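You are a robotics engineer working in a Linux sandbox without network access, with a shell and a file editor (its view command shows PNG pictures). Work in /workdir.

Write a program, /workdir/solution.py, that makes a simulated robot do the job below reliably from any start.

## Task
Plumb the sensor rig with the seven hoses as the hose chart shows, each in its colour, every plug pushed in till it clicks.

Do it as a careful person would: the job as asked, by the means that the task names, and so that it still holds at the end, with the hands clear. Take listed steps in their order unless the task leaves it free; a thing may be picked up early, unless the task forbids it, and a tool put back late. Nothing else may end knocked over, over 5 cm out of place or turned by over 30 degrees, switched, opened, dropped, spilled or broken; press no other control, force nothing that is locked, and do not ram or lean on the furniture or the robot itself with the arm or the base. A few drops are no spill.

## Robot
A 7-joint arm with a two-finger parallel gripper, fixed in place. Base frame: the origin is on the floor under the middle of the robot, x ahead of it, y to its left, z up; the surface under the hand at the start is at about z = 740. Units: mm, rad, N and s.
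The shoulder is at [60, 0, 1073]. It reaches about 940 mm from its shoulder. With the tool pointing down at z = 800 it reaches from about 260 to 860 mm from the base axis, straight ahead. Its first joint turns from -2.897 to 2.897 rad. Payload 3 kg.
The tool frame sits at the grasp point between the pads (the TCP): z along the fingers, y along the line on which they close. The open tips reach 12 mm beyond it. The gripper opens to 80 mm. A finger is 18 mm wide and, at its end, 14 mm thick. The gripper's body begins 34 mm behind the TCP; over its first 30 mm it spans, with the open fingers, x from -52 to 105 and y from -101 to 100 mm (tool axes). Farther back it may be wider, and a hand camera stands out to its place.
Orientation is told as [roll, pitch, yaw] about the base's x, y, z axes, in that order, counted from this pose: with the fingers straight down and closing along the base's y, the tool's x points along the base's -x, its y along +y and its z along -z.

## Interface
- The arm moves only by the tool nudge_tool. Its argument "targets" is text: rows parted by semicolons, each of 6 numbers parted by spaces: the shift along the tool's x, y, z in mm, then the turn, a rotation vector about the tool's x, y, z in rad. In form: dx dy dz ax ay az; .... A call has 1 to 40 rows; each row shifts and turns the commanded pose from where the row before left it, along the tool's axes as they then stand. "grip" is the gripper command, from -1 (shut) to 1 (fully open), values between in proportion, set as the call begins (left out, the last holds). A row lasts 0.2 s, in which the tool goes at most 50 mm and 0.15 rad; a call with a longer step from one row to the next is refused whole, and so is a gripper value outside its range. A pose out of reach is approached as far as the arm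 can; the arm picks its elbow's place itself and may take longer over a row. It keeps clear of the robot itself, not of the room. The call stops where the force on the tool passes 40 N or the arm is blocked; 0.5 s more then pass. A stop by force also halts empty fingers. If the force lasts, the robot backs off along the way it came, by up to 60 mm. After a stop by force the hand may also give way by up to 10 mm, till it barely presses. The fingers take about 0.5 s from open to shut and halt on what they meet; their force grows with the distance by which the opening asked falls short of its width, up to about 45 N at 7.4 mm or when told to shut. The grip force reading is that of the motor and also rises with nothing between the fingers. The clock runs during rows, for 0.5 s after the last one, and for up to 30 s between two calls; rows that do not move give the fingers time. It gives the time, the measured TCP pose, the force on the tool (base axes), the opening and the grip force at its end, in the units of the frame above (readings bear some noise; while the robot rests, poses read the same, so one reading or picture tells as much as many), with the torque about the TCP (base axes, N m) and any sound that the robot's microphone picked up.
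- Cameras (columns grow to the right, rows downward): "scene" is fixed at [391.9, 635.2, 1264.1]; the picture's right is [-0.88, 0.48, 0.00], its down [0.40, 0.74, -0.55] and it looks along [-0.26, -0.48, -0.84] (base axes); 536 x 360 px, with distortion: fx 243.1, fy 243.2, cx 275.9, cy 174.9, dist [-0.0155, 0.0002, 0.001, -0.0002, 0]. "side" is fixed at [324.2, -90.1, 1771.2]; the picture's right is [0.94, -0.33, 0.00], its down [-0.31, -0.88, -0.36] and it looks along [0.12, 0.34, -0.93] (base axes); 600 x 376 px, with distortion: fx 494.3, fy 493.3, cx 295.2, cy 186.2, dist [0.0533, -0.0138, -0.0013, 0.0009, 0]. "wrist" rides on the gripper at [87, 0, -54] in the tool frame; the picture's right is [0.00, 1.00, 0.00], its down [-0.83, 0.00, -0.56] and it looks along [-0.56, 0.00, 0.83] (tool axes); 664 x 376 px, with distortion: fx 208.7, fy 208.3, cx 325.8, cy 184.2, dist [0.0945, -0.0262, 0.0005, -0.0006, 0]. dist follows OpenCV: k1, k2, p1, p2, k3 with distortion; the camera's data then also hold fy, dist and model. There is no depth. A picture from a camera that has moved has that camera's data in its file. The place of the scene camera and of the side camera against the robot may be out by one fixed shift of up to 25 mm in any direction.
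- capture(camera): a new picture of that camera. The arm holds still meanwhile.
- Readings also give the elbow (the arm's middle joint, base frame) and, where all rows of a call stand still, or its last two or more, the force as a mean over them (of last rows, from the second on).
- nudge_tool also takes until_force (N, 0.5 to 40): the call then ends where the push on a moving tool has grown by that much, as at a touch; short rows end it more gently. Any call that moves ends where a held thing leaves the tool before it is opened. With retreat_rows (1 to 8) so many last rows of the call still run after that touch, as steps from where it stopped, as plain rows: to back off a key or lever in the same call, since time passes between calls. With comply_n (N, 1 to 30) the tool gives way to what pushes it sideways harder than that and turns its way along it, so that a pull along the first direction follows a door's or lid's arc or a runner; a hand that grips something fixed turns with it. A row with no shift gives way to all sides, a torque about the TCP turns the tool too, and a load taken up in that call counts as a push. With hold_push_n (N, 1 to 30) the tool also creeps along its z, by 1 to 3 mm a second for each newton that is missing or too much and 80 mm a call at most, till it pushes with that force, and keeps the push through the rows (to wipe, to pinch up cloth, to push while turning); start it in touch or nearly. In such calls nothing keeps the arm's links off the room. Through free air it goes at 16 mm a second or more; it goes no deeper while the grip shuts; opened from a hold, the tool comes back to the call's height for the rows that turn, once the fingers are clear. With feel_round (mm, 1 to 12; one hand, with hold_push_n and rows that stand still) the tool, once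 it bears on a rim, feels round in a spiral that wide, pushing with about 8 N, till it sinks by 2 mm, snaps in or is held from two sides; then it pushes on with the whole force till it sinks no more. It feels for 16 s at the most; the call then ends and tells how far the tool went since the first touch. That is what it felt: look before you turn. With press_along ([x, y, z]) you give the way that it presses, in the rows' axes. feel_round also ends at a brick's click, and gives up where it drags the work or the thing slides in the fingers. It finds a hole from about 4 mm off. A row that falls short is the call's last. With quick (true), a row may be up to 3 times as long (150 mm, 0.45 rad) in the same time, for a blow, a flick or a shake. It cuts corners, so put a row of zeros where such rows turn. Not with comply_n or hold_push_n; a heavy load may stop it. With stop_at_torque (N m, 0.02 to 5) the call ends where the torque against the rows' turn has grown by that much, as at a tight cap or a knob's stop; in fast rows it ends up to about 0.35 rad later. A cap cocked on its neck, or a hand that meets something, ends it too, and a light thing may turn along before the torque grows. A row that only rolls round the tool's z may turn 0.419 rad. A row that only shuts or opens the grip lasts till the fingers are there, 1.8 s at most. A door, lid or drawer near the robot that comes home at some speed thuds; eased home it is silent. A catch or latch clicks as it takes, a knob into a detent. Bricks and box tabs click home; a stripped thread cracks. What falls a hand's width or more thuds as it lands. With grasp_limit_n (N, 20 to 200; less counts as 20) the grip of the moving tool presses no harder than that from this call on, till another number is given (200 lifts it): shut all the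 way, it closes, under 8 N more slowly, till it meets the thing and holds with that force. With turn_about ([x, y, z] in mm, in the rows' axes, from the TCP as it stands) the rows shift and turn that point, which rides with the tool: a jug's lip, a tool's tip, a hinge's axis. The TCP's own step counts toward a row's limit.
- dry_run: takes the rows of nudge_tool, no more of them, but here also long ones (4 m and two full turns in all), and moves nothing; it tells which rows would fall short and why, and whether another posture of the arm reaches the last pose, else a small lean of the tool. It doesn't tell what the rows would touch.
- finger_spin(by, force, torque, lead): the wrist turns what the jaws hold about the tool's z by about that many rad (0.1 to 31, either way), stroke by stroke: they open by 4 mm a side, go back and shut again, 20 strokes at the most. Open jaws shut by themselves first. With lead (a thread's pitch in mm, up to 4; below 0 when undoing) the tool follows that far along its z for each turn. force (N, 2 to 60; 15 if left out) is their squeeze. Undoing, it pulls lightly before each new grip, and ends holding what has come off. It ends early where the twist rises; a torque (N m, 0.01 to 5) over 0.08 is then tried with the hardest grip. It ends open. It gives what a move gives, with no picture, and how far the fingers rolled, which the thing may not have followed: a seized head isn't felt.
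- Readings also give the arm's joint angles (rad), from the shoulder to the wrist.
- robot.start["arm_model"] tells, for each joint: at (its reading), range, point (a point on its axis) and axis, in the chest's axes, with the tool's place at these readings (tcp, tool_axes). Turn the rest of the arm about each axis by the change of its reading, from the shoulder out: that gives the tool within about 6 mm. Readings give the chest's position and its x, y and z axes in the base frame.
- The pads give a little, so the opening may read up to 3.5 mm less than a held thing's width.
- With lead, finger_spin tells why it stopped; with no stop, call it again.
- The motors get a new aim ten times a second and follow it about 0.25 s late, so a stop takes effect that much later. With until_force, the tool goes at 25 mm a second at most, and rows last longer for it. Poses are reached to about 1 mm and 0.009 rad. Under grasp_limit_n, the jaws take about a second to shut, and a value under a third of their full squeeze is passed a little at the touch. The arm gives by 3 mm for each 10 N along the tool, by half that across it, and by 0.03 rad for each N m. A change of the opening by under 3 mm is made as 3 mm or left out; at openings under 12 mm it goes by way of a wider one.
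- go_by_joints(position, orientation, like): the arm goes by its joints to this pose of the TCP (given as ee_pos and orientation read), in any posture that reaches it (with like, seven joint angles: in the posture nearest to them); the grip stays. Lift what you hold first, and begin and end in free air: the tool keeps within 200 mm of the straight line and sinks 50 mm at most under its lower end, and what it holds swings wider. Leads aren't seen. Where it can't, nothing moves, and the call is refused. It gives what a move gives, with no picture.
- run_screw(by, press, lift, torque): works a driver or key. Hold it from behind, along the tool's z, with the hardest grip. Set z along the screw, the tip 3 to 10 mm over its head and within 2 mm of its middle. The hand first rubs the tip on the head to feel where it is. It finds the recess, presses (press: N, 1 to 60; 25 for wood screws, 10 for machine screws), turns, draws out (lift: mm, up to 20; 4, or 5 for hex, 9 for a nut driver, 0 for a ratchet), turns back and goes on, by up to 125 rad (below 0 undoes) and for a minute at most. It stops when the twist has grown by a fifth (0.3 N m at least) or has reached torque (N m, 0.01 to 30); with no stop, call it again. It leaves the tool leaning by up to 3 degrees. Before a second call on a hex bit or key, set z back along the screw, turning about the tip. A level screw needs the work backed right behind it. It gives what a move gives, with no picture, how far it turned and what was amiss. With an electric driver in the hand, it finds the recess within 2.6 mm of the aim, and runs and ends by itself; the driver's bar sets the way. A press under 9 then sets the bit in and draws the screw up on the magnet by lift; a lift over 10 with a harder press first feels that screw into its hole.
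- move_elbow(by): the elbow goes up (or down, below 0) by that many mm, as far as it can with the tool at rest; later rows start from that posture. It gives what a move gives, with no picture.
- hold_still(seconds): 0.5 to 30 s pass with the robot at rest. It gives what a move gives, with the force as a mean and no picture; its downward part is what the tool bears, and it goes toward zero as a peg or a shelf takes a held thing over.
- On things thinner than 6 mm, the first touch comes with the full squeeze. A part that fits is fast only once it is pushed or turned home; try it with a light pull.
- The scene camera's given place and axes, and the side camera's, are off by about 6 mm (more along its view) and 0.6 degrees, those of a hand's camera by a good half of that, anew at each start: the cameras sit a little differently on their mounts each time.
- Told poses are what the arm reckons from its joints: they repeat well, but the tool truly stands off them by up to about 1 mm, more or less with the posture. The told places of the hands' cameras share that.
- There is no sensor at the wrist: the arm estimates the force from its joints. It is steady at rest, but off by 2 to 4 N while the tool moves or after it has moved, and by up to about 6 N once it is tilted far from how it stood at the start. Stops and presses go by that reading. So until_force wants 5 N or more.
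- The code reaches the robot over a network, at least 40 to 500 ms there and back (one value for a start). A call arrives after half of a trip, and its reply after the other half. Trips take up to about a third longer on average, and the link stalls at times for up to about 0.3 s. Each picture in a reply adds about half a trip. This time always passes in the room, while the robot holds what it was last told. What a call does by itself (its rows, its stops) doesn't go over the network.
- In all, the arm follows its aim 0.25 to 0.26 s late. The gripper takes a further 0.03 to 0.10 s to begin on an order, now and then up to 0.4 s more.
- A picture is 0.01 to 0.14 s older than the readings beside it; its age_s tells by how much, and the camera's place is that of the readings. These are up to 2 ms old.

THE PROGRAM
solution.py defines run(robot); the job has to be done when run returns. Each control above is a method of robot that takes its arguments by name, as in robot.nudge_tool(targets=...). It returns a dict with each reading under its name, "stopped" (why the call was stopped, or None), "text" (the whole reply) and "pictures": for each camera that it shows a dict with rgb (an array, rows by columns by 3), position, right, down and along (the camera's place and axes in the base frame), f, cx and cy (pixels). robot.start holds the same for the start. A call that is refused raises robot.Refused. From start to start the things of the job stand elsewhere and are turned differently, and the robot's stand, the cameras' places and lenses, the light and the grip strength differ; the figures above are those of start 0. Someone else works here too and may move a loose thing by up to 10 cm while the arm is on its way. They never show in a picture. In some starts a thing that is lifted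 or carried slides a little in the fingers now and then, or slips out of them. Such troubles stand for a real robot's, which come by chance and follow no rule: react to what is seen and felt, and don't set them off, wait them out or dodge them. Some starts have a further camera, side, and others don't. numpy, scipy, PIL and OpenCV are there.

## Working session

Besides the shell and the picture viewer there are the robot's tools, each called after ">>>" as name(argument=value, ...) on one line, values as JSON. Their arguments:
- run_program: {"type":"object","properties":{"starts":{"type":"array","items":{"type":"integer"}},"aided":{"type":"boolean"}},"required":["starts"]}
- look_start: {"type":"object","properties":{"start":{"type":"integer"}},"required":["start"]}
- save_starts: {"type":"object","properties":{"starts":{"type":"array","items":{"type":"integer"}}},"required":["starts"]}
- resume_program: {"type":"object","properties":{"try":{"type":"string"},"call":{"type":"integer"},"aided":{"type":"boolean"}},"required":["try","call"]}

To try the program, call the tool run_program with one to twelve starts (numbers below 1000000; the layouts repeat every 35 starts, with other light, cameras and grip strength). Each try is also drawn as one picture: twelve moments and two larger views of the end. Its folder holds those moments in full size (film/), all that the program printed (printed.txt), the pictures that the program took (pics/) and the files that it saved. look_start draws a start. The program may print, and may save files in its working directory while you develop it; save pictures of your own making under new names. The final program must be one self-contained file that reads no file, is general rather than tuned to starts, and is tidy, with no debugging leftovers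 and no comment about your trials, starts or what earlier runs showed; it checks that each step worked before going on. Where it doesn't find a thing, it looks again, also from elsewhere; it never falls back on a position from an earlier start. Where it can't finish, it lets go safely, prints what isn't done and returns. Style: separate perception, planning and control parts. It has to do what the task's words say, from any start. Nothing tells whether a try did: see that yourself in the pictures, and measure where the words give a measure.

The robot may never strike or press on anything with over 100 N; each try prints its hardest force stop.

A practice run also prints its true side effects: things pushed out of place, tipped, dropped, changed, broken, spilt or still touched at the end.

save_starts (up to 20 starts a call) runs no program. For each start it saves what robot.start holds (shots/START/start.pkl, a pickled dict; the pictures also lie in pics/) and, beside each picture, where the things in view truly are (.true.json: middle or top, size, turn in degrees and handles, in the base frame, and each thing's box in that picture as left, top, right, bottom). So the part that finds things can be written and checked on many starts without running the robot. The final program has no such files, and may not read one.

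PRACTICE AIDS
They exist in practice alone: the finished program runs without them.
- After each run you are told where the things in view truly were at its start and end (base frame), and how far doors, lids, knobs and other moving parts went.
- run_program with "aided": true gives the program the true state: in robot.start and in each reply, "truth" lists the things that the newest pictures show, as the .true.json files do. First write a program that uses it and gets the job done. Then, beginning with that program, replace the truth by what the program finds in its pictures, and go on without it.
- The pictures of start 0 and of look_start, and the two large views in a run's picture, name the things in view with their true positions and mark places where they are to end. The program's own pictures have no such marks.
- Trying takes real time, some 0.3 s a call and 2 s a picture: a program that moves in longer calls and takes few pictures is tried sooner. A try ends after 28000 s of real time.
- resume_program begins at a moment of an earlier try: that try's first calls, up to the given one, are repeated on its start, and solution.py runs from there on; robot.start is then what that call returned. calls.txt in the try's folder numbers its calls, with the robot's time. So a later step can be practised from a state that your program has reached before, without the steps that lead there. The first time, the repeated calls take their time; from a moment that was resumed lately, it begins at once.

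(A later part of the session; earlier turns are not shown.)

```bash
cd /workdir && cat src/c_plan.py src/d_arm.py
```

```text
# ======================================================================================
# Planning
# ======================================================================================

OPENING = 27.0          # wide enough for a barrel, narrow enough to pass beside the next one
TRAVEL_Z = 925.0        # above the arches of the plugged hoses
HANGING_Z = 1080.0      # a held hose hangs free of the bench
CROSSING_Z = 1200.0     # it hangs free of the rig and its hoses
LAY_DISTANCE = 220.0    # from a port to where the far plug of its hose is laid
FULL_STRETCH = 700.0    # from the shoulder to the wrist
LEAST_LEAN = deg(29)    # of a hold that can be swung upright in a port

# What stands around the rig, in its frame: the chart that leans behind it and a bin on its right.
CHART_FACE = np.array([(160 + 0.36 * z, y, z) for y in range(-330, 221, 15) for z in range(0, 311, 15)])
BIN = level_grid(np.array([120.0, -620.0, 130.0]), 120, 120, 20).reshape(-1, 3)


def ring(centre, radius):
    return np.array([centre + radius * level(angle) for angle in deg(np.arange(0, 360, 45))])


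def distance_to_segments(point, segments):
    """The level distance from a point to the nearest of some segments."""
    distances = [np.inf]
    for start, end in segments:
        way, offset = (end - start)[:2], (point - start)[:2]
        distances.append(np.linalg.norm(offset - way * np.clip(offset @ way / (way @ way), 0, 1)))
    return min(distances)


def hose_span(plug):
    """The stretch that a plug and its half of a folded hose take up on a mat."""
    return plug.centre + TIP * plug.axis, plug.centre - 160 * plug.axis


class Obstacles:
    """Points on everything rigid that the hand could meet."""

    def __init__(self, rig, seated, lying, mats):
        tops = [np.stack(np.meshgrid(np.linspace(x0, x1, (x1 - x0) // 8), np.linspace(y0, y1, (y1 - y0) // 8), top), -1)
                for x0, x1, y0, y1, top in BLOCKS]
        beside_mats = mats.outside(rig.to_base(CHART_FACE * [0, 1, 0] + CHART_FACE[0] * [1, 0, 0])) > 130
        points = [rig.to_base(part.reshape(-1, 3)) for part in tops + [CHART_FACE[beside_mats], BIN]]
        points += [ring(rig.port(name), 8) for name in PORTS]
        points += [ring(rig.port(name) + UP * height, radius)
                   for name in seated for height, radius in ((12, 6.5), (24, 6.5), (33, 3))]
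        for plug in lying:
            side = unit(np.cross(plug.axis, UP))
            points.append([plug.centre + along * plug.axis + BARREL_RADIUS * out
                           for along in (-12, -4, 4, 12) for out in (side, UP, -side)])
        self.points = np.concatenate(points)
        self.ground = rig.origin[2] + MAT
        self._planes = {}

    def clearance(self, pose, opening):
        """How far the hand stays from everything; the fingers, which have to go close, get 4 mm extra."""
        if opening not in self._planes:
            self._planes[opening] = [np.unique(ConvexHull(part).equations.round(6), axis=0)
                                     for part in finger_corners(opening) + list(HAND)]
        near = pose.to_tool(self.points[np.linalg.norm(self.points - pose.position, axis=1) < 340])
        gaps = [(near @ planes[:, :3].T + planes[:, 3]).max(axis=1).min(initial=99) for planes in self._planes[opening]]
        above_ground = pose.to_base(np.concatenate(HAND))[:, 2].min() - self.ground + MAT
        return min(gaps[0] + 4, gaps[1] + 4, above_ground, *gaps[2:])


def crowding(clearance):
    return 3 * max(0.0, 9 - clearance)


def near_wrist_stop(pose):
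    """A cost that grows as the hand's heading nears the one that the wrist cannot take."""
    return max(0.0, 35 - abs(np.degrees(wrap(pose.heading - heading_of(pose.position) - deg(45)))))


def unwound(pose):
    """A pose's heading, counted so that turning between two of them avoids the wrist's stop."""
    middle = heading_of(pose.position) + deg(225)
    return middle + wrap(pose.heading - middle)


def stretch(position, axes):
    """How far the wrist is from the shoulder with the tool at this place."""
    way = position - 207 * axes[:, 2] - SHOULDER
    along = way @ axes[:, 2]
    return np.hypot(along, np.sqrt(max(0.0, way @ way - along ** 2)) - 88)


def overreach(pose):
    """A cost that grows as the arm has to stretch for a pose."""
    length = stretch(pose.position, pose.axes)
    return 0.5 * max(0.0, length - 650) + 5 * max(0.0, length - FULL_STRETCH)


def leaned_into_reach(position, axes):
    """The tool's axes, leaned away from the shoulder as far as it takes to reach a place."""
    if stretch(position, axes) <= FULL_STRETCH + 5:
        return axes
    outward = unit(position - SHOULDER)
    hinge, most = unit(np.cross(axes[:, 2], outward)), max(0.0, np.arccos(axes[:, 2] @ outward) - deg(25))

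    def leaned(angle):
        return Rotation.from_rotvec(angle * hinge).as_matrix() @ axes

    def excess(angle):
        return stretch(position, leaned(angle)) - FULL_STRETCH - 5

    return leaned(most if excess(most) > 0 else brentq(excess, 0, most))


def viewing(point, heading, tilt, distance):
    """The pose from which the hand's camera looks at a point."""
    return Pose.placing(CAMERA + CAMERA_LOOKS * distance, point, heading, tilt)


def grasp(plug, lean, skew=0.0):
    """The pose that takes a lying plug, the fingertips just clear of the ground, and the hold it gives."""
    axis, down = np.array([np.cos(lean), 0, np.sin(lean)]), np.array([-np.sin(lean), 0, np.cos(lean)])
    depth = 12 * np.cos(lean) + 9 * abs(np.sin(lean)) - BARREL_RADIUS + 1
    hold = Hold(5 * max(0.0, lean / deg(45)) * axis + depth * down, lean)
    return Pose.placing(hold.centre, plug.centre, heading_of(plug.axis) + skew, -lean - np.arcsin(plug.axis[2])), hold


def plan_grasps(plug, obstacles):
    """The free ways to take a plug as (cost, pose, hold), the best first."""
    options = []
    for lean, skew in itertools.product((45, 40, 35, 30, 15, 0, -15), (0, 10, -10, 20, -20)):
        pose, hold = grasp(plug, deg(lean), deg(skew))
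        clearance = obstacles.clearance(pose, OPENING)
        if clearance > 1 and abs(pose.tilt) < deg(55) and stretch(pose.position, pose.axes) < FULL_STRETCH - 3:
            cost = 45 - lean + 100 * (hold.lean < LEAST_LEAN) + 0.9 * abs(skew) + crowding(clearance + 4)
            options.append((cost + overreach(pose), pose, hold))
    return sorted(options, key=lambda option: option[0])


@dataclass
class Insertion:
    """The poses with the slanted tip on the port's rim and with the plug upright and home."""
    on_rim: Pose
    home: Pose

    @staticmethod
    def into(port, hold, heading, tilt):
        pivot_height = BARREL_HALF + np.linalg.norm(hold.pivot - hold.centre)
        return Insertion(Pose.placing(hold.ball, port + UP * BALL, heading, tilt),
                         Pose.placing(hold.pivot, port + UP * pivot_height, heading, tilt))


def plan_insertions(port, hold, hose_from, obstacles):
    """The free ways to plug into a port, the best first; the hose had best trail towards `hose_from`."""
    options = []
    for heading, slant in itertools.product(deg(np.arange(0, 360, 10)), (20, 25, 30, 35, 40)):
        tilt = np.pi / 2 - hold.lean - deg(slant)
        insertion = Insertion.into(port, hold, heading, tilt)
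        clearance = min(obstacles.clearance(insertion.on_rim, 12.0), obstacles.clearance(insertion.home, 22.0))
        if clearance > 1 and stretch(insertion.home.position, insertion.home.axes) < FULL_STRETCH - 8:
            off_line = abs(np.degrees(wrap(heading - heading_of(port - hose_from))))
            cost = 0.2 * off_line + 1.2 * abs(slant - 25) + crowding(clearance) + near_wrist_stop(insertion.home)
            options.append((cost, insertion))
    return [option[1] for option in sorted(options, key=lambda option: option[0])]


class Mats:
    """The parts of the two mats that the hoses took up: flat ground to lay plugs on."""

    def __init__(self, rig, plugs):
        self.height = rig.origin[2] + MAT + BARREL_RADIUS
        self.edges = []
        for on_left in (True, False):
            side = [plug for plug in plugs if (rig.to_rig(plug.centre)[1] > 0) == on_left]
            if side:
                behind = -unit(sum(plug.axis * np.sign(plug.axis @ (rig.origin - plug.centre)) for plug in side))
                corners = np.concatenate([ring(plug.centre + way * behind, 10) for plug in side for way in (0, 140)])
                self.edges.append(ConvexHull(corners[:, :2]).equations)
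        if not self.edges:
            raise Trouble("no hoses were found")

    def outside(self, points):
        """How far points lie off the mats."""
        return np.min([(points[..., :2] @ edges[:, :2].T + edges[:, 2]).max(axis=-1) for edges in self.edges], axis=0)

    def cost_of_lying(self, centre, heading, obstacles, spare):
        """How hard it would be to take up a plug that is laid down here, and that plug."""
        plug = Plug(np.r_[centre[:2], self.height], level(heading))
        spans = [hose_span(other) for other in spare]
        room = min(distance_to_segments(plug.centre + along * plug.axis, spans) for along in (-30, 10, 50))
        cost = 3 * max(0.0, 50 - room) + 0.2 * max(0.0, 100 - room) + 2 * max(0.0, self.outside(centre) + 15)
        if cost > 150:
            return 150 + cost, plug
        steep, shallow = (grasp(plug, deg(lean))[0] for lean in (35, 45))
        return (cost + 0.6 * near_wrist_stop(steep) + overreach(shallow)
                + crowding(obstacles.clearance(steep.shifted(-10 * plug.axis), OPENING))
                + 0.3 * crowding(obstacles.clearance(shallow, OPENING))), plug


def plan_lay_out(rig, ports, taken, mats, obstacles, spare):
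    """Choose the port to be plugged first and where the far plug of the hose is laid meanwhile.

    Gives (cost, port, far plug).
    """
    options = []
    for name, heading in itertools.product(ports, deg(np.arange(0, 360, 3))):
        port = rig.port(name)
        cost, plug = mats.cost_of_lying(port + LAY_DISTANCE * level(heading), heading, obstacles, spare)
        over_rig = np.mean(rig.floor(port + np.outer(np.arange(0, LAY_DISTANCE, 10), level(heading))) > rig.origin[2])
        other = rig.port(ports.replace(name, ""))
        twist = abs(unwound(Pose(other, heading_of(other - port), 0)) - unwound(Pose(plug.centre, heading, 0)))
        effort = 40 * over_rig + 12 * twist + 0.02 * np.linalg.norm(plug.centre - taken.centre)
        options.append((cost + effort, name, plug))
    return min(options, key=lambda option: option[0])


def plan_set_down(plug, anchor, mats, obstacles, spare):
    """A handier place for an awkward plug, near where it lay and, if plugged, within its hose's reach."""
    options = []
    for heading in deg(np.arange(0, 360, 10)):
        if anchor is None:
            places = [(plug.centre + distance * level(heading), heading_of(plug.axis) + deg(turn))
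                      for distance in (50, 100, 150, 200, 260) for turn in (-90, -45, 0, 45, 90)]
        else:
            places = [(anchor + distance * level(heading), heading) for distance in (180, 200, 220)]
        for centre, facing in places:
            cost, place = mats.cost_of_lying(centre, facing, obstacles, spare)
            effort = 0.05 * np.linalg.norm(place.centre - plug.centre) + 4 * (1 - place.axis @ plug.axis)
            options.append((cost + effort, place))
    return min(options, key=lambda option: option[0])[1]


def has_twin(plug, plugs, rig):
    """Whether a plug still lies as supplied: beside the other end of its hose, facing the rig."""
    return plug.axis @ unit(rig.origin - plug.centre) > 0.3 and any(
        other is not plug and other.axis @ plug.axis > 0.85 and np.linalg.norm(other.centre - plug.centre) < 60
        for other in plugs)


# ======================================================================================
# Control
# ======================================================================================

class Trouble(Exception):
    """A step that did not work out."""


class Arm:
    """The robot's controls in terms of poses."""

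    def __init__(self, robot):
        self.robot = robot
        self.reading = robot.start
        self.aim = self.pose.position
        self.clicked = False

    @property
    def axes(self):
        return Rotation.from_euler("xyz", self.reading["orientation"]).as_matrix() @ np.diag([-1.0, 1.0, -1.0])

    @property
    def pose(self):
        axes = self.axes
        return Pose(np.array(self.reading["ee_pos"], float),
                    np.arctan2(axes[0, 1], -axes[1, 1]), np.arctan2(-axes[2, 0], -axes[2, 2]))

    @property
    def force(self):
        return np.array(self.reading.get("mean force") or self.reading["force"], float)

    @property
    def width(self):
        return self.reading["grip_width"]

    def _rows(self, poses, step, turn):
        """Rows that lead through the poses in steps of at most `step` and `turn`."""
        here = self.pose
        wound = heading_of(here.position) + np.pi - self.reading["joint angles"][6]
        rows, position, axes = [], self.aim, self.axes
        start = np.r_[position, wound + wrap(here.heading - wound), here.tilt]
        for pose in poses:
            change = np.r_[pose.position, unwound(pose), pose.tilt] - start
            count = int(max(1, np.ceil(np.linalg.norm(change[:3]) / step), np.ceil(np.linalg.norm(change[3:]) / turn)))
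            for stage in start + np.outer(np.arange(1, count + 1) / count, change):
                way = stage[:3] - position
                twist = Rotation.from_matrix(axes.T @ leaned_into_reach(stage[:3], tool_axes(*stage[3:]))).as_rotvec()
                parts = int(np.linalg.norm(twist) / (1.05 * turn)) + 1
                for _ in range(parts):
                    rows.append(np.r_[axes.T @ way, twist] / parts)
                    axes = axes @ Rotation.from_rotvec(twist / parts).as_matrix()
                position = stage[:3]
            start = start + change
        return rows

    @staticmethod
    def _text(rows):
        return "; ".join(" ".join("%.5f" % value for value in row) for row in rows)

    def _send(self, rows, end, **options):
        """Run rows that end at the position `end`; tells whether all of them ran."""
        for first in range(0, len(rows), 40):
            self.reading = self.robot.nudge_tool(targets=self._text(rows[first:first + 40]), **options)
            self.clicked |= "snap" in str(self.reading.get("heard"))
            if self.reading["stopped"]:
                self.aim = self.pose.position
                return False
        self.aim = end
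        return True

    def reaches(self, *poses):
        if stretch(poses[-1].position, poses[-1].axes) > FULL_STRETCH + 5:
            return False
        return "every row is in reach" in self.robot.dry_run(targets=self._text(self._rows(poses, 250, 0.7)[:40]))

    def feel(self, *poses, speed=20.0, force=7.0, **options):
        """Move slowly through poses; tells whether something was touched on the way."""
        return not self._send(self._rows(poses, speed * 0.2, 0.05), poses[-1].position, until_force=force, **options)

    def move(self, *poses, speed=240.0, **options):
        """Move through free air."""
        ran = self._send(self._rows(poses, speed * 0.2, 0.14), poses[-1].position, **options)
        miss = self.pose.position - self.aim
        self.aim = self.aim + miss * (1.0 if np.linalg.norm(miss) > 3 else 0.4)
        wanted = leaned_into_reach(poses[-1].position, poses[-1].axes)
        if not ran or np.linalg.norm(miss) > 12 or (self.axes * wanted).sum() < 2.98:
            raise Trouble(self.reading["stopped"] or "a pose was out of reach")

    def shift(self, *shifts, rest=0, **options):
        """Shift the commanded pose by one vector a row, then stand still for `rest` rows."""
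        rows = [np.r_[self.axes.T @ shift, 0, 0, 0] for shift in shifts] + [np.zeros(6)] * rest
        return self._send(rows, self.aim + np.sum(shifts, axis=0), **options)

    def rock(self, turn, point, shift):
        """Turn the hand about a point of the room while shifting it; tells whether nothing stopped it."""
        row = np.r_[self.axes.T @ shift, self.axes.T @ turn] / 3
        return self._send([row] * 3, self.aim + shift + np.cross(turn, self.aim - point),
                          turn_about=self.pose.to_tool(point).tolist())

    def grip(self, opening, **options):
        self.shift(rest=1, grip=opening / 40 - 1, **options)

    def unfold(self):
        """Bring the arm by its joints back into an easy posture, high over the bench."""
        bearing = heading_of(self.pose.position)
        posture = [bearing, -0.25, 0.0, 2.4, 0.0, 1.0, -0.8]
        self.reading = self.robot.go_by_joints(position=(450 * level(bearing) + UP * HANGING_Z).tolist(),
                                               orientation=[0.0, 0.0, float(wrap(bearing + 0.8))], like=posture)
        self.aim = self.pose.position

    def over(self, pose):
        """The way to a pose above the hoses: straight up from here if need be, then across."""
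        here = self.pose
        rise = [here.at_height(TRAVEL_Z)] if here.position[2] < TRAVEL_Z - 10 else []
        return rise + [pose.at_height(max(TRAVEL_Z, pose.position[2]))]


class Eye:
    """The hand's camera."""

    def __init__(self, arm):
        self.arm = arm
        self.error = np.zeros(6)
        self.gains = np.ones(3)

    def look(self, mask_hand=True):
        picture = self.arm.robot.capture(camera="wrist")["pictures"]["wrist"]
        parts = finger_corners(self.arm.width) + [PALM_EDGE] if mask_hand else []
        return View(picture, self.error, self.gains, [self.arm.pose.to_base(part) for part in parts])

    def look_from(self, *choices):
        """A view from the first of some poses that is in reach."""
        for pose in choices:
            way = self.arm.over(pose)
            if self.arm.reaches(*way):
                self.arm.move(*way)
                return self.look()
        raise Trouble("no place to look from is in reach")

    def look_over(self, point, offsets, turn=0.0):
        """Views of a point from the robot's side, the hand offset (outward, sideways) for each."""
        outward = heading_of(point)
        return [self.look_from(*[
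            viewing(point + (out - back) * level(outward) + side * level(outward + np.pi / 2),
                    outward + np.pi + turn + deg(twist), deg(-12), 280)
            for twist in (0, 45, -45) for back in (0, 60, 120)]) for out, side in offsets]
```

```bash
cd /workdir && cat src/e_job.py
```

```text
CLOSE_LOOKS = ((-20, -40), (70, 40))
HOLE_SEARCH = ((0.4, 0), (2, 0), (-1.3, 0), (0.4, 1.4), (0.4, -1.4), (2.5, 1.2), (2.5, -1.2), (-1.8, -1.2), (-1.8, 1.2))
WIDE_LOOKS = ((-70, -40), (40, 50), (150, -40))


class Plumber:
    """Carries out the job, one plug at a time."""

    def __init__(self, robot):
        self.arm = Arm(robot)
        self.eye = Eye(self.arm)
        self.rig = None
        self.mats = None
        self.seated = set()
        self.lying = {colour: [] for colour, _ in CHART}
        self.tried = []
        self.expected = None
        self.holding = None

    def anchor(self, ports):
        """The place of the port that already holds one end of a hose."""
        return next((self.rig.port(name) for name in ports if name in self.seated), None)

    # ---- finding things ----

    def locate_rig(self):
        """Find the rig roughly, then measure it and the camera's mounting from all round."""
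        score, rig = max((find_rig(View(picture)) for picture in self.arm.robot.start["pictures"].values()),
                         key=lambda found: found[0])
        for bearing in deg([0, 45, -45, 20, -20]):
            if score > 8:
                break
            score, rig = find_rig(self.eye.look_from(viewing(560 * level(bearing) + UP * BENCH_Z, bearing + np.pi, deg(-20), 420)))
        if rig is None:
            raise Trouble("the rig was not found")
        middle = rig.to_base((20, -65, 55))
        self.arm.grip(OPENING)
        views = [self.eye.look_from(*[viewing(middle, rig.yaw + deg(heading + offset), deg(tilt), distance)
                                      for offset in (0, 20, -20, 45, -45)])
                 for heading, tilt, distance in ((100, -30, 270), (180, -10, 230), (265, 10, 260), (265, -35, 230))]
        self.rig, self.eye.error, agreeing = fit_rig(views, rig, self.eye.error, free_camera=True)
        if agreeing < 20:
            raise Trouble("the rig's ports were not made out")
        self.eye.gains = colour_gains(views, self.rig)

    def survey(self):
        """Look for the hoses on both sides of the rig."""
        for side, colours in ((200, ("red", "yellow", "blue", "green")), (-320, ("white",))):
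            self.scan(self.rig.to_base((0, side, MAT)), colours, 230)
        self.mats = Mats(self.rig, self.loose())

    def scan(self, centre, colours, reach, turn=0.0, on_rig=False):
        """Renew what is known about the loose plugs around a point; gives the views."""
        views = self.eye.look_over(centre, WIDE_LOOKS if reach > 150 else CLOSE_LOOKS, turn)
        for colour in colours:
            found = loose_plugs(views, colour, self.rig, centre, reach, on_rig)
            elsewhere = [plug for plug in self.lying[colour] if np.abs(plug.centre - centre)[:2].max() > reach
                         and all(np.linalg.norm(plug.centre - other.centre) > 12 for other in found)]
            self.lying[colour] = found + elsewhere
        return views

    def loose(self, but=()):
        return [plug for plugs in self.lying.values() for plug in plugs if not any(plug is other for other in but)]

    def obstacles(self, but=()):
        return Obstacles(self.rig, self.seated, self.loose(but), self.mats)

    def hose_ends(self, colour, plug):
        """The known plugs of the hose that a plug belongs to."""
        return [other for other in self.lying[colour]
                if colour != "white" or np.linalg.norm(other.centre - plug.centre) < 45]

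    def cost_of_starting(self, colour, plug, ports):
        """How hard it is to take a new hose by this plug and to lay out its other end."""
        grasps = plan_grasps(plug, self.obstacles(but=[plug]))
        ends = self.hose_ends(colour, plug)
        laying = plan_lay_out(self.rig, ports, plug, self.mats, self.obstacles(ends), self.loose(ends))[0]
        failures = sum(np.linalg.norm(plug.centre - place) < 15 for place in self.tried)
        return (grasps[0][0] if grasps else 500) + laying + 150 * failures + 0.03 * np.linalg.norm(plug.centre[:2])

    def choose_plug(self, colour, ports):
        """The known plug to take next: the free end of the hose in hand, or one of a new hose."""
        plugs, anchor = self.lying[colour], self.anchor(ports)
        if self.expected is None:
            return min(plugs, key=lambda plug: self.cost_of_starting(colour, plug, ports), default=None)
        strays = [plug for plug in plugs if colour != "white" or not has_twin(plug, plugs, self.rig)]
        if anchor is not None:
            strays = [plug for plug in strays if np.linalg.norm(plug.centre - anchor) < 340]
        return min(strays, key=lambda plug: np.linalg.norm(plug.centre - self.expected), default=None)

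    def find_plug(self, colour, ports):
        """Look for the next plug where it should be, then farther round; gives it with the views of it."""
        known = self.choose_plug(colour, ports) if self.expected is None else None
        first = known.centre if known else self.expected
        places = [(first, 130, 0.0, False)] if first is not None else []
        places += [(self.rig.to_base((x, y, MAT)), 200, deg(turn), abs(y + 60) < 100)
                   for turn in (0, 70) for x, y in ((20, -60), (0, 230), (0, -340))]
        for centre, reach, turn, on_rig in places:
            views = self.scan(centre, self.lying if reach > 150 else {colour}, reach, turn, on_rig)
            plug = self.choose_plug(colour, ports)
            if plug and np.abs(plug.centre - centre)[:2].max() < reach + 20:
                return plug, views
        raise Trouble("no loose %s plug was found" % colour)

    # ---- handling a plug ----

    def pick(self, colour, plug, views):
        """Take a lying plug by its barrel; gives the plug as it lay."""
        arm, obstacles = self.arm, self.obstacles(but=[plug])
        known = plug
        self.tried.append(plug.centre)
        for _ in range(3):
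            pose, hold = next(((pose, hold) for _, pose, hold in plan_grasps(plug, obstacles)[:12]
                               if arm.reaches(*arm.over(pose), pose)), (None, None))
            if pose is None:
                raise Trouble("the %s plug cannot be reached" % colour)
            arm.move(*arm.over(pose), pose.shifted(UP * 110), grip=OPENING / 40 - 1, grasp_limit_n=200)
            arm.move(pose.shifted(UP * 38 - 6 * level(pose.heading)), speed=100)
            view = self.eye.look()
            seen = rest_plug(views + [view], colour, plug, self.rig)
            if seen.axis[2] == 0:
                seen = fit_plug([view], colour, seen, seen.centre[2])
            if outline_match([view], colour, seen, 1.2) < 0.35:
                raise Trouble("the %s plug is no longer where it was" % colour)
            settled = np.linalg.norm(seen.centre - plug.centre) < 9 and seen.axis @ plug.axis > 0.96
            skew, plug = wrap(pose.heading - heading_of(plug.axis)), seen
            if settled:
                break
        else:
            raise Trouble("the %s plug was not made out" % colour)
        pose, hold = grasp(plug, hold.lean, skew)
        arm.move(pose.shifted(UP * 30), pose.shifted(UP * 8), speed=50)
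        lowest = pose.shifted(UP * (-10 if plug.axis[2] == 0 else -1))
        if arm.feel(lowest, speed=12) and arm.pose.position[2] > pose.position[2] + 3:
            arm.feel(lowest, speed=12)
        arm.shift(UP * 1.0)
        arm.grip(0)
        self.lying[colour] = [other for other in self.lying[colour] if other is not known]
        self.expected = plug.centre
        if not 10 < arm.width < 13.5:
            arm.grip(OPENING)
            raise Trouble("the grasp missed the barrel")
        self.holding = hold
        return plug

    def lay_out(self, insertion, far_plug):
        """Lift the hose till it hangs, and lay its far plug down on the way to the port."""
        arm, end = self.arm, insertion.on_rim.at_height(TRAVEL_Z - 15)
        inward = -far_plug.axis
        above = Pose(far_plug.centre - 30 * inward, heading_of(inward), deg(-30)).at_height(HANGING_Z)
        if near_wrist_stop(above):
            above = replace(above, heading=end.heading)
        arm.move(arm.pose.shifted(UP * 30), speed=80)
        lifted = arm.pose.at_height(HANGING_Z)
        sides = [self.rig.to_rig(pose.position)[1] for pose in (lifted, above)]
        crossing = [replace(pose, position=self.rig.to_base((-30, side, 0))).at_height(CROSSING_Z)
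                    for pose, side in zip((lifted, above), np.clip(sides, -280, 180))]
        arm.move(lifted, *(crossing if sides[0] * sides[1] < 0 else []), above.shifted(UP * 20), speed=170)
        self.expected = far_plug.centre
        landed = above.shifted(UP * -55 + 15 * inward)
        toppled = replace(above.shifted(UP * -125 + 100 * inward), tilt=0.0)
        arm.shift(rest=4)
        arm.move(above, landed, toppled, end, speed=100)

    def carry(self, insertion, anchor):
        """Swing the far plug round the plugged end of its hose, which trails behind the hand, and on to its port."""
        arm, end = self.arm, insertion.on_rim.at_height(TRAVEL_Z - 15)
        here = arm.pose
        outset, target = ((pose.position - anchor) * [1, 1, 0] for pose in (here, end))
        turn = unwound(end) - unwound(here)
        swing = turn + wrap(heading_of(target) - heading_of(outset) - turn)
        arm.move(here.shifted(UP * 30 - 10 * unit(outset)), speed=80)
        arm.move(*[Pose(anchor + radius * level(heading_of(outset) + part * swing), unwound(here) + part * turn,
                        here.tilt + part * (end.tilt - here.tilt)).at_height(TRAVEL_Z + rise)
                   for part, radius, rise in ((0.0, 140, 10), (0.25, 80, 70), (0.5, 60, 90), (0.75, 70, 75),
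                                              (1.0, min(140, np.linalg.norm(target)), 20))], end, speed=160)

    def set_down(self, place):
        """Lay the held plug on the bench and let go."""
        arm, hold = self.arm, self.holding
        pose = Pose.placing(hold.centre, place.centre, heading_of(place.axis), -hold.lean)
        clear = max(arm.pose.position[2] + 20, self.rig.origin[2] + 110)
        arm.move(arm.pose.at_height(clear), pose.at_height(clear), pose.shifted(UP * 25), speed=120)
        arm.feel(pose.shifted(UP * -MAT), speed=15)
        arm.grip(OPENING)
        self.holding, self.expected = None, place.centre
        arm.move(arm.pose.shifted(UP * 50), speed=100)

    # ---- plugging in ----

    def plan_insertion(self, name, hose_from):
        for insertion in plan_insertions(self.rig.port(name), self.holding, hose_from, self.obstacles())[:25]:
            if self.arm.reaches(*self.arm.over(insertion.on_rim), insertion.home):
                return insertion
        raise Trouble("port %s cannot be reached" % name)

    def empty_ports(self):
        return [name for name in PORTS if name not in self.seated]

    def check_rig(self):
        """See from where the hand is whether the rig has been shifted."""
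        rig, _, agreeing = fit_rig([self.eye.look()], self.rig, self.eye.error, False, self.empty_ports())
        if agreeing >= 2 and np.linalg.norm(rig.origin - self.rig.origin) > 4:
            self.rig = rig

    def sight(self, name, facing):
        """Hover over a port and look at it and at the held plug; gives the port and the camera's place in the tool."""
        arm, port, hold = self.arm, self.rig.port(name), self.holding
        arm.move(Pose.placing(hold.ball, port + UP * 15, *facing), speed=70)
        if arm.width < 9:
            raise Trouble("the plug has slipped out")
        view, pose = self.eye.look(mask_hand=False), arm.pose
        plug = fit_held(view, Plug(pose.to_base(hold.centre), pose.axes @ hold.axis), pose.axes[:, 1])
        score, seen = match_port(view, port, 6.0)
        if plug.score > 0.42:
            self.holding = replace(hold, centre=pose.to_tool(plug.centre))
        return seen if score > 0.7 else port, pose.to_tool(view.position)

    def touch(self, hold, point, facing, above, below):
        """Lower the plug's tip onto a point; gives how far it sank below it, None if it met nothing."""
        arm, pose = self.arm, Pose.placing(hold.ball, point + UP * BALL, *facing)
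        start = pose.shifted(UP * above)
        arm.move(arm.pose.at_height(max(start.position[2], arm.pose.position[2] + 2)), start, speed=25)
        arm.move(start)
        if arm.feel(pose.shifted(UP * -below), speed=5, force=6):
            return pose.position[2] - arm.pose.position[2]
        return None

    def gauge_tip(self, port, camera, facing, side):
        """The camera tells only on which ray the tip lies; a touch on the cap beside the hole tells where on it."""
        ray = unit(self.holding.ball - camera)
        sinking = -(tool_axes(*facing) @ ray)[2]
        for along in (0, 9, -9):
            guess = self.holding.turned_to(self.holding.ball + along * ray)
            depth = self.touch(guess, port + side * 4.8 * level(facing[0] + np.pi / 2), facing, 8, 5)
            if depth is not None:
                self.holding = guess.turned_to(guess.ball - ray * depth / sinking)
                return True
            self.arm.shift(UP * 9, UP * 9)
        return False

    def find_hole(self, port, facing):
        """Dab the tip round the middle of a port till it sinks into the hole."""
        for ahead, left in HOLE_SEARCH:
            point = port + ahead * level(facing[0]) + left * level(facing[0] + np.pi / 2)
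            depth = self.touch(self.holding, point, facing, 2.5, 5)
            if depth is None or depth > 1.8:
                return True
        return False

    def swing_upright(self, facing):
        """With the tip in the hole and a light grip, move the hand over it."""
        arm, hold = self.arm, self.holding
        way = tool_axes(*facing) @ (hold.ball - hold.pivot) * [1, 1, 0] * 1.08
        arm.shift(rest=1, grip=-1, grasp_limit_n=20)
        arm.shift(*[way / 12 - UP * 0.1] * 12)
        arm.shift(rest=1, grip=-1, grasp_limit_n=200)
        self.holding = hold.turned_to(hold.pivot + tool_axes(*facing).T @ -UP * np.linalg.norm(hold.ball - hold.pivot))

    def push_home(self, port, facing):
        """Push the upright plug down, rocking it more and more if it sticks; tells if it clicked."""
        arm, leaning = self.arm, np.zeros(3)
        lowest = Insertion.into(port, self.holding, *facing).home.position[2] - 5
        arm.clicked = False
        arm.shift(*[UP * -1.25] * 4)
        for turn in range(16):
            if arm.clicked or arm.pose.position[2] < lowest:
                break
            wanted = deg(min(4.0, 0.7 * turn)) * level(facing[0] + turn * np.pi / 2)
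            if not arm.rock(wanted - leaning, port, UP * -np.clip(0.3 * (23 + 0.6 * turn - arm.force[2]), 0, 3)):
                break
            leaning = wanted
        return arm.clicked

    def insert(self, name, insertion):
        arm, facing = self.arm, (insertion.home.heading, insertion.home.tilt)
        self.check_rig()
        for side in (1, -1, 1):
            port, camera = self.sight(name, facing)
            if self.gauge_tip(port, camera, facing, side) and self.find_hole(port, facing):
                self.swing_upright(facing)
                if self.push_home(port, facing):
                    break
            arm.shift(*[UP * 5] * 4)
        else:
            raise Trouble("the plug did not click into port %s" % name)
        self.seated.add(name)
        self.holding = None
        arm.shift(UP * 0.15 * arm.force[2], UP * 0.15 * arm.force[2])
        arm.grip(22)
        arm.move(arm.pose.shifted(UP * 40), speed=70)

    # ---- the job ----

    def plug_next(self, colour, ports):
        """Plug in one more end of a hose."""
        empty = [name for name in ports if name not in self.seated]
        anchor = self.anchor(ports)
        plug = self.pick(colour, *self.find_plug(colour, ports))
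        if anchor is None:
            ends = self.hose_ends(colour, plug)
            self.lying[colour] = [other for other in self.lying[colour] if not any(other is end for end in ends)]
        if self.holding.lean < LEAST_LEAN or plug.axis[2] != 0:
            self.set_down(plan_set_down(plug, anchor, self.mats, self.obstacles(), self.loose()))
        elif anchor is None:
            _, name, far_plug = plan_lay_out(self.rig, ports, plug, self.mats, self.obstacles(), self.loose())
            insertion = self.plan_insertion(name, far_plug.centre)
            self.lay_out(insertion, far_plug)
            self.insert(name, insertion)
        else:
            insertion = self.plan_insertion(empty[0], anchor)
            self.carry(insertion, anchor)
            self.insert(empty[0], insertion)
            self.expected = None

    def let_go(self, ports):
        """Lay down whatever is held, and raise the hand."""
        arm = self.arm
        try:
            if self.holding and arm.width > 5:
                held = Plug(arm.pose.position, level(arm.pose.heading))
                self.set_down(plan_set_down(held, self.anchor(ports), self.mats, self.obstacles(), self.loose()))
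            arm.grip(OPENING)
            arm.move(arm.pose.at_height(max(TRAVEL_Z, arm.pose.position[2])), speed=100)
        except Trouble:
            arm.grip(OPENING)
            arm.shift(*[UP * 20] * 3)
            arm.unfold()
        self.holding = None

    def plumb(self, colour, ports):
        self.expected, self.tried = None, []
        for _ in range(6):
            if self.seated.issuperset(ports):
                return
            try:
                self.plug_next(colour, ports)
            except Trouble as trouble:
                print("%s hose %s-%s: %s" % (colour, *ports, trouble))
                self.let_go(ports)


def run(robot):
    plumber = Plumber(robot)
    plumber.locate_rig()
    plumber.survey()
    for colour, ports in CHART:
        plumber.plumb(colour, ports)
    plumber.let_go("")
```

```bash
cd /workdir && cat src/x_log.py; cat dev/mk.sh dev/ed.py dev/lib.py dev/sm.sh dev/lg.sh dev/crop.py; ls dev runs
```

```text
# ---- development log ----
import functools, traceback, pickle, time as _t
_LOG=open('log.txt','w'); _S={'cap':1100}
np.set_printoptions(precision=1,suppress=True,linewidth=220)
def L(*a):
    _LOG.write('%6.1f '%_S['p'].arm.reading['time_s']+' '.join(str(x) for x in a)+'\n'); _LOG.flush()
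def _f(x):
    p=_S['p']; r=p.rig
    if isinstance(x,Plug): return 'Plug(%s h%.0f r%.0f s%.2f)'%(r.to_rig(x.centre).round().astype(int),np.degrees(wrap(heading_of(x.axis)-r.yaw))%360,np.degrees(np.arcsin(x.axis[2])),x.score)
    if isinstance(x,Pose): return 'Pose(%s h%.0f t%.0f)'%(r.to_rig(x.position).round().astype(int),np.degrees(x.heading-r.yaw)%360,np.degrees(x.tilt))
    if isinstance(x,Insertion): return 'Ins(%s)'%_f(x.on_rim)
    if isinstance(x,Hold): return 'Hold(%s %.0f)'%(x.centre,np.degrees(x.lean))
    if isinstance(x,(list,tuple)): return '['+' '.join(_f(y) for y in x)+']'
    if isinstance(x,(View,Plumber,Obstacles,Mats,Rig,Arm,Eye)): return '.'
    if isinstance(x,float): return '%.2f'%x
    return str(x)
def _truth(point):
    T=[t for t in _S['p'].arm.reading.get('truth') or [] if 'plug' in t['name']]
    return min(T,key=lambda t:np.linalg.norm(t['centre']-point),default=None)
def _save(tag,a):
    p=_S['p']; enc=lambda x:(type(x).__name__,{k:enc(v) for k,v in vars(x).items()}) if isinstance(x,(Plug,Pose,Hold,Rig,Mats,Insertion)) else [enc(y) for y in x] if isinstance(x,list) else {k:enc(v) for k,v in x.items()} if isinstance(x,dict) else x
    st={k:enc(v) for k,v in vars(p).items() if k not in('arm','eye')}
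    pickle.dump({'st':st,'error':p.eye.error,'gains':p.eye.gains,'aim':p.arm.aim,'args':enc(list(a))},open('state_%04d_%s.pkl'%(_S['n'],tag),'wb'))
def _wrap(owner,name,args=False,save=False):
    fn=owner[name] if isinstance(owner,dict) else getattr(owner,name)
    @functools.wraps(fn)
    def w(*a,**k):
        if save: _save(name,a[1:]); L('>>',name,_f(a[1:]),'call',_S['n'])
        try: r=fn(*a,**k)
        except Trouble as e: L(name,'TROUBLE',e,_f(_S['p'].arm.pose)); raise
        if not save: L(name,_f(a) if args else '','->',_f(r))
        return r
    if isinstance(owner,dict): owner[name]=w
    else: setattr(owner,name,w)
for n in ('loose_plugs','plan_set_down'): _wrap(globals(),n)
for n in ('pick','set_down'): _wrap(Plumber,n)
for n in ('insert','plug_next','lay_out','carry'): _wrap(Plumber,n,True,True)
_wrap(Arm,'unfold')
_fh=fit_held
def fit_held(view,plug,across):
    r=_fh(view,plug,across); d=r.centre-plug.centre; _S['view']=view
    _S['held']='slide %.1f y %.1f score %.2f'%(d@plug.axis,d@across,r.score); return r
_om=outline_match
_sight=Plumber.sight
def _sg(s,name,facing):
    r=_sight(s,name,facing); P=s.rig.port(name); sc,seen=match_port(_S['view'],P,6.); _S['P']=P; _S['B']=tool_axes(facing[0],0)*[1,-1,-1]; _S['t']=[]
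    L('sight',_S['held'],'port %.2f'%sc,(seen-P)@_S['B'],'pic',_S['k']); return r
Plumber.sight=_sg
def _state():
    p=_S['p']; pose=p.arm.pose; t=_truth(pose.position); B=_S['B']; x='ball %s'%((pose.to_base(p.holding.ball)-_S['P'])@B)
    if t and np.linalg.norm(t['centre']-pose.position)<40: x+=' true %s hand %s tilt %s'%((t['centre']-_S['P'])@B,pose.to_tool(np.array(t['centre'])),t['tilt'])
    return x+' F %s'%(p.arm.force@B)
_touch=Plumber.touch
def _tc(s,*a):
    r=_touch(s,*a); _S['t'].append('-' if r is None else '%.1f'%r); return r
Plumber.touch=_tc
def _after(name):
    fn=getattr(Plumber,name)
    def w(s,*a):
        _S['quiet']=[]
        try: r=fn(s,*a)
        finally: q=_S['quiet']; _S['quiet']=None
        L('  ',name,r,' '.join(_S['t']),_f(s.holding) if name=='gauge_tip' else '',_state(),' '.join(q) if name=='push_home' else ''); _S['t']=[]; return r
    setattr(Plumber,name,w)
for n in ('gauge_tip','find_hole','swing_upright','push_home'): _after(n)
_cr=Plumber.check_rig
def _check(s,*a):
    o=s.rig; r=_cr(s,*a)
    if s.rig is not o: L('rig moved',s.rig.origin-o.origin,'%.2f'%np.degrees(s.rig.yaw-o.yaw))
    return r
Plumber.check_rig=_check
class _Cap(BaseException): pass
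class _R:
    def __init__(s,r): s.r=r; s.start=r.start; s.Refused=r.Refused; _S.setdefault('n',0)
    def __getattr__(s,n):
        fn=getattr(s.r,n)
        def w(**k):
            r=fn(**k); _S['n']+=1; p=_S['p']
            if n=='dry_run' and 'every row is in reach' not in r: L('   dry no',r['text'][:200].replace('\n',' '))
            if n=='capture': _S['k']=_S.get('k',0)+1; L('   pic',_S['k'])
            if n=='nudge_tool':
                p.arm.reading=r
                if r['time_s']>_S['cap']: raise _Cap
                if _S.get('quiet') is not None: _S['quiet'].append('%.0f@%.0f'%(r['force'][2],r['ee_pos'][2]-_S['P'][2]))
                elif (r['stopped'] and 'as much as was asked' not in r['stopped']) or r.get('heard') or np.linalg.norm(r['force'])>12: L('     #%d'%_S['n'],_f(p.arm.pose) if p.rig else '','F',r['force'],r['grip_width'],r.get('heard',''),(r['stopped'] or '')[:110])
            return r
        return w
_init=Plumber.__init__
def _i(s,robot): _init(s,robot); _S['p']=s
Plumber.__init__=_i
_run=run
def run(robot):
    try: _run(_R(robot))
    except (Exception,_Cap): L(traceback.format_exc()); print(traceback.format_exc()[-100:])
    print('seated',''.join(sorted(_S['p'].seated)))
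cd /workdir; cat src/a_head.py src/b_see.py src/c_plan.py src/d_arm.py src/e_job.py "$@" > solution.py; python3 -m py_compile solution.py && wc -l solution.py
def sub(f,*pairs):
    f='/workdir/src/'+f; s=open(f).read()
    for a,b in zip(pairs[::2],pairs[1::2]):
        assert a in s,(f,a)
        s=s.replace(a,b)
    open(f,'w').write(s)
def cut(f,start,end,new):
    f='/workdir/src/'+f; s=open(f).read(); a=s.index(start); b=s.index(end,a) if end else len(s)
    open(f,'w').write(s[:a]+new+s[b:])
import sys,pickle,glob,json,time; sys.path.insert(0,'/workdir/dev')
for f in ('a_head','b_see','c_plan','d_arm','e_job'): exec(open('/workdir/src/%s.py'%f).read())
from mont import mont
def bgr(x): return np.ascontiguousarray(x[:,:,::-1])
_C=np.column_stack([[0,1,0],[-0.83,0,-0.56],[-0.56,0,0.83]]); _C=_C/np.linalg.norm(_C,axis=0)
def pic(run,n):
    f='/workdir/runs/%s/pics/%03d_wrist'%(run,n); p=json.load(open(f+'.json')); p['rgb']=bgr(cv2.imread(f+'.png')); return p
def pics(run): return [int(f[-13:-10]) for f in sorted(glob.glob('/workdir/runs/%s/pics/*_wrist.png'%run))]
def pose_of(p):
    T=np.column_stack([p[k] for k in ('right','down','along')])@_C.T
    return Pose(np.array(p['position'])-T@CAMERA,np.arctan2(T[0,1],-T[1,1]),np.arctan2(-T[2,0],-T[2,2]))
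def calib(run):
    V=[View(pic(run,n)) for n in pics(run)[1:5]]; rig=max((find_rig(v) for v in V[:2]),key=lambda f:f[0])[1]
    rig,e,n=fit_rig(V,rig,np.zeros(6),True); return rig,e,colour_gains(V,rig)
np.set_printoptions(precision=1,suppress=True,linewidth=200)
# sm.sh RUN from to : short summary
sh /workdir/dev/lg.sh $1 ${2:-0} ${3:-99999} 400 | grep -v "loose_plugs\|>> lay_out\|>> carry\|>> plug_next\|plug_next TROUBLE\|swing_upright\|dry no" | sed 's/ ball \[[^]]*\]//; s/ true \[[^]]*\] hand \[[^]]*\]//; s/ F \[[^]]*\] *$//; s/push_home True.*tilt \([0-9]*\).*/CLICK t\1/; s/push_home True.*/CLICK/; s/Ins(Pose(\[[^]]*\]//; s/gauge_tip True/g/; s/find_hole/f/; s/Hold(\[[^]]*\]//; s/score //; s/ port \([0-9.]*\) \[[^]]*\]/ p\1/; s/\(stopped in row [0-9]*: .\{30\}\).*/\1/' | cut -c1-130 | awk '{ if ($2=="g"||$2=="f"||$2=="CLICK"||$2=="sight") {$1=""; printf " |%s",$0} else printf "\n%s",$0 } END {print ""}'
# lg.sh RUN from to [width]
awk -v a=${2:-0} -v b=${3:-99999} '$1+0>=a && $1+0<=b' /workdir/runs/$1/log.txt | grep -v "^ *[0-9.]*    pic" | sed 's/ -> / /; s/  */ /g; s/\[ /[/g' | cut -c1-${4:-190}
import sys,cv2,numpy as np,glob
# crop.py run x0 y0 x1 y1 scale cols n n n
run=sys.argv[1]; x0,y0,x1,y1=map(int,sys.argv[2:6]); sc=float(sys.argv[6]); cols=int(sys.argv[7]); T=[]
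for n in sys.argv[8:]:
    r=run
    if ':' in n: r,n=n.split(':')
    f=sorted(glob.glob('/workdir/runs/%s/pics/*_wrist.png'%r))[int(n)]
    t=cv2.resize(cv2.imread(f)[y0:y1,x0:x1],None,fx=sc,fy=sc,interpolation=cv2.INTER_CUBIC); cv2.putText(t,n,(2,12),0,0.45,(0,255,255)); T.append(t)
while len(T)%cols: T.append(T[0]*0)
cv2.imwrite('/workdir/view/a.png',np.vstack([np.hstack(T[i:i+cols]) for i in range(0,len(T),cols)]))
dev:
base.py
camlib.py
crop.py
e1.py
e2.py
e3.py
e4.py
e5.py
e6.py
e7.py
e8.py
ed.py
feas.py
findrig.py
fitrig.py
fitrig2.py
kin.py
lg.sh
lib.py
mk.sh
mont.py
reach.py
rig0.npz
rig1.npz
rigs.pkl
sm.sh
surround.py
t_det.py
wire.py
wire2.py
worlds.pkl

runs:
003_start0
004_start0
005_start0
006_start0
007_start0
008_start0
009_start0
010_start0
011_start10
011_start12
011_start19
011_start22
011_start26
011_start29
011_start33
011_start5
012_start0
012_start5
013_start0
014_start0
015_start0
015_start12
015_start19
015_start5
016_start0
016_start10
016_start12
016_start19
016_start5
```

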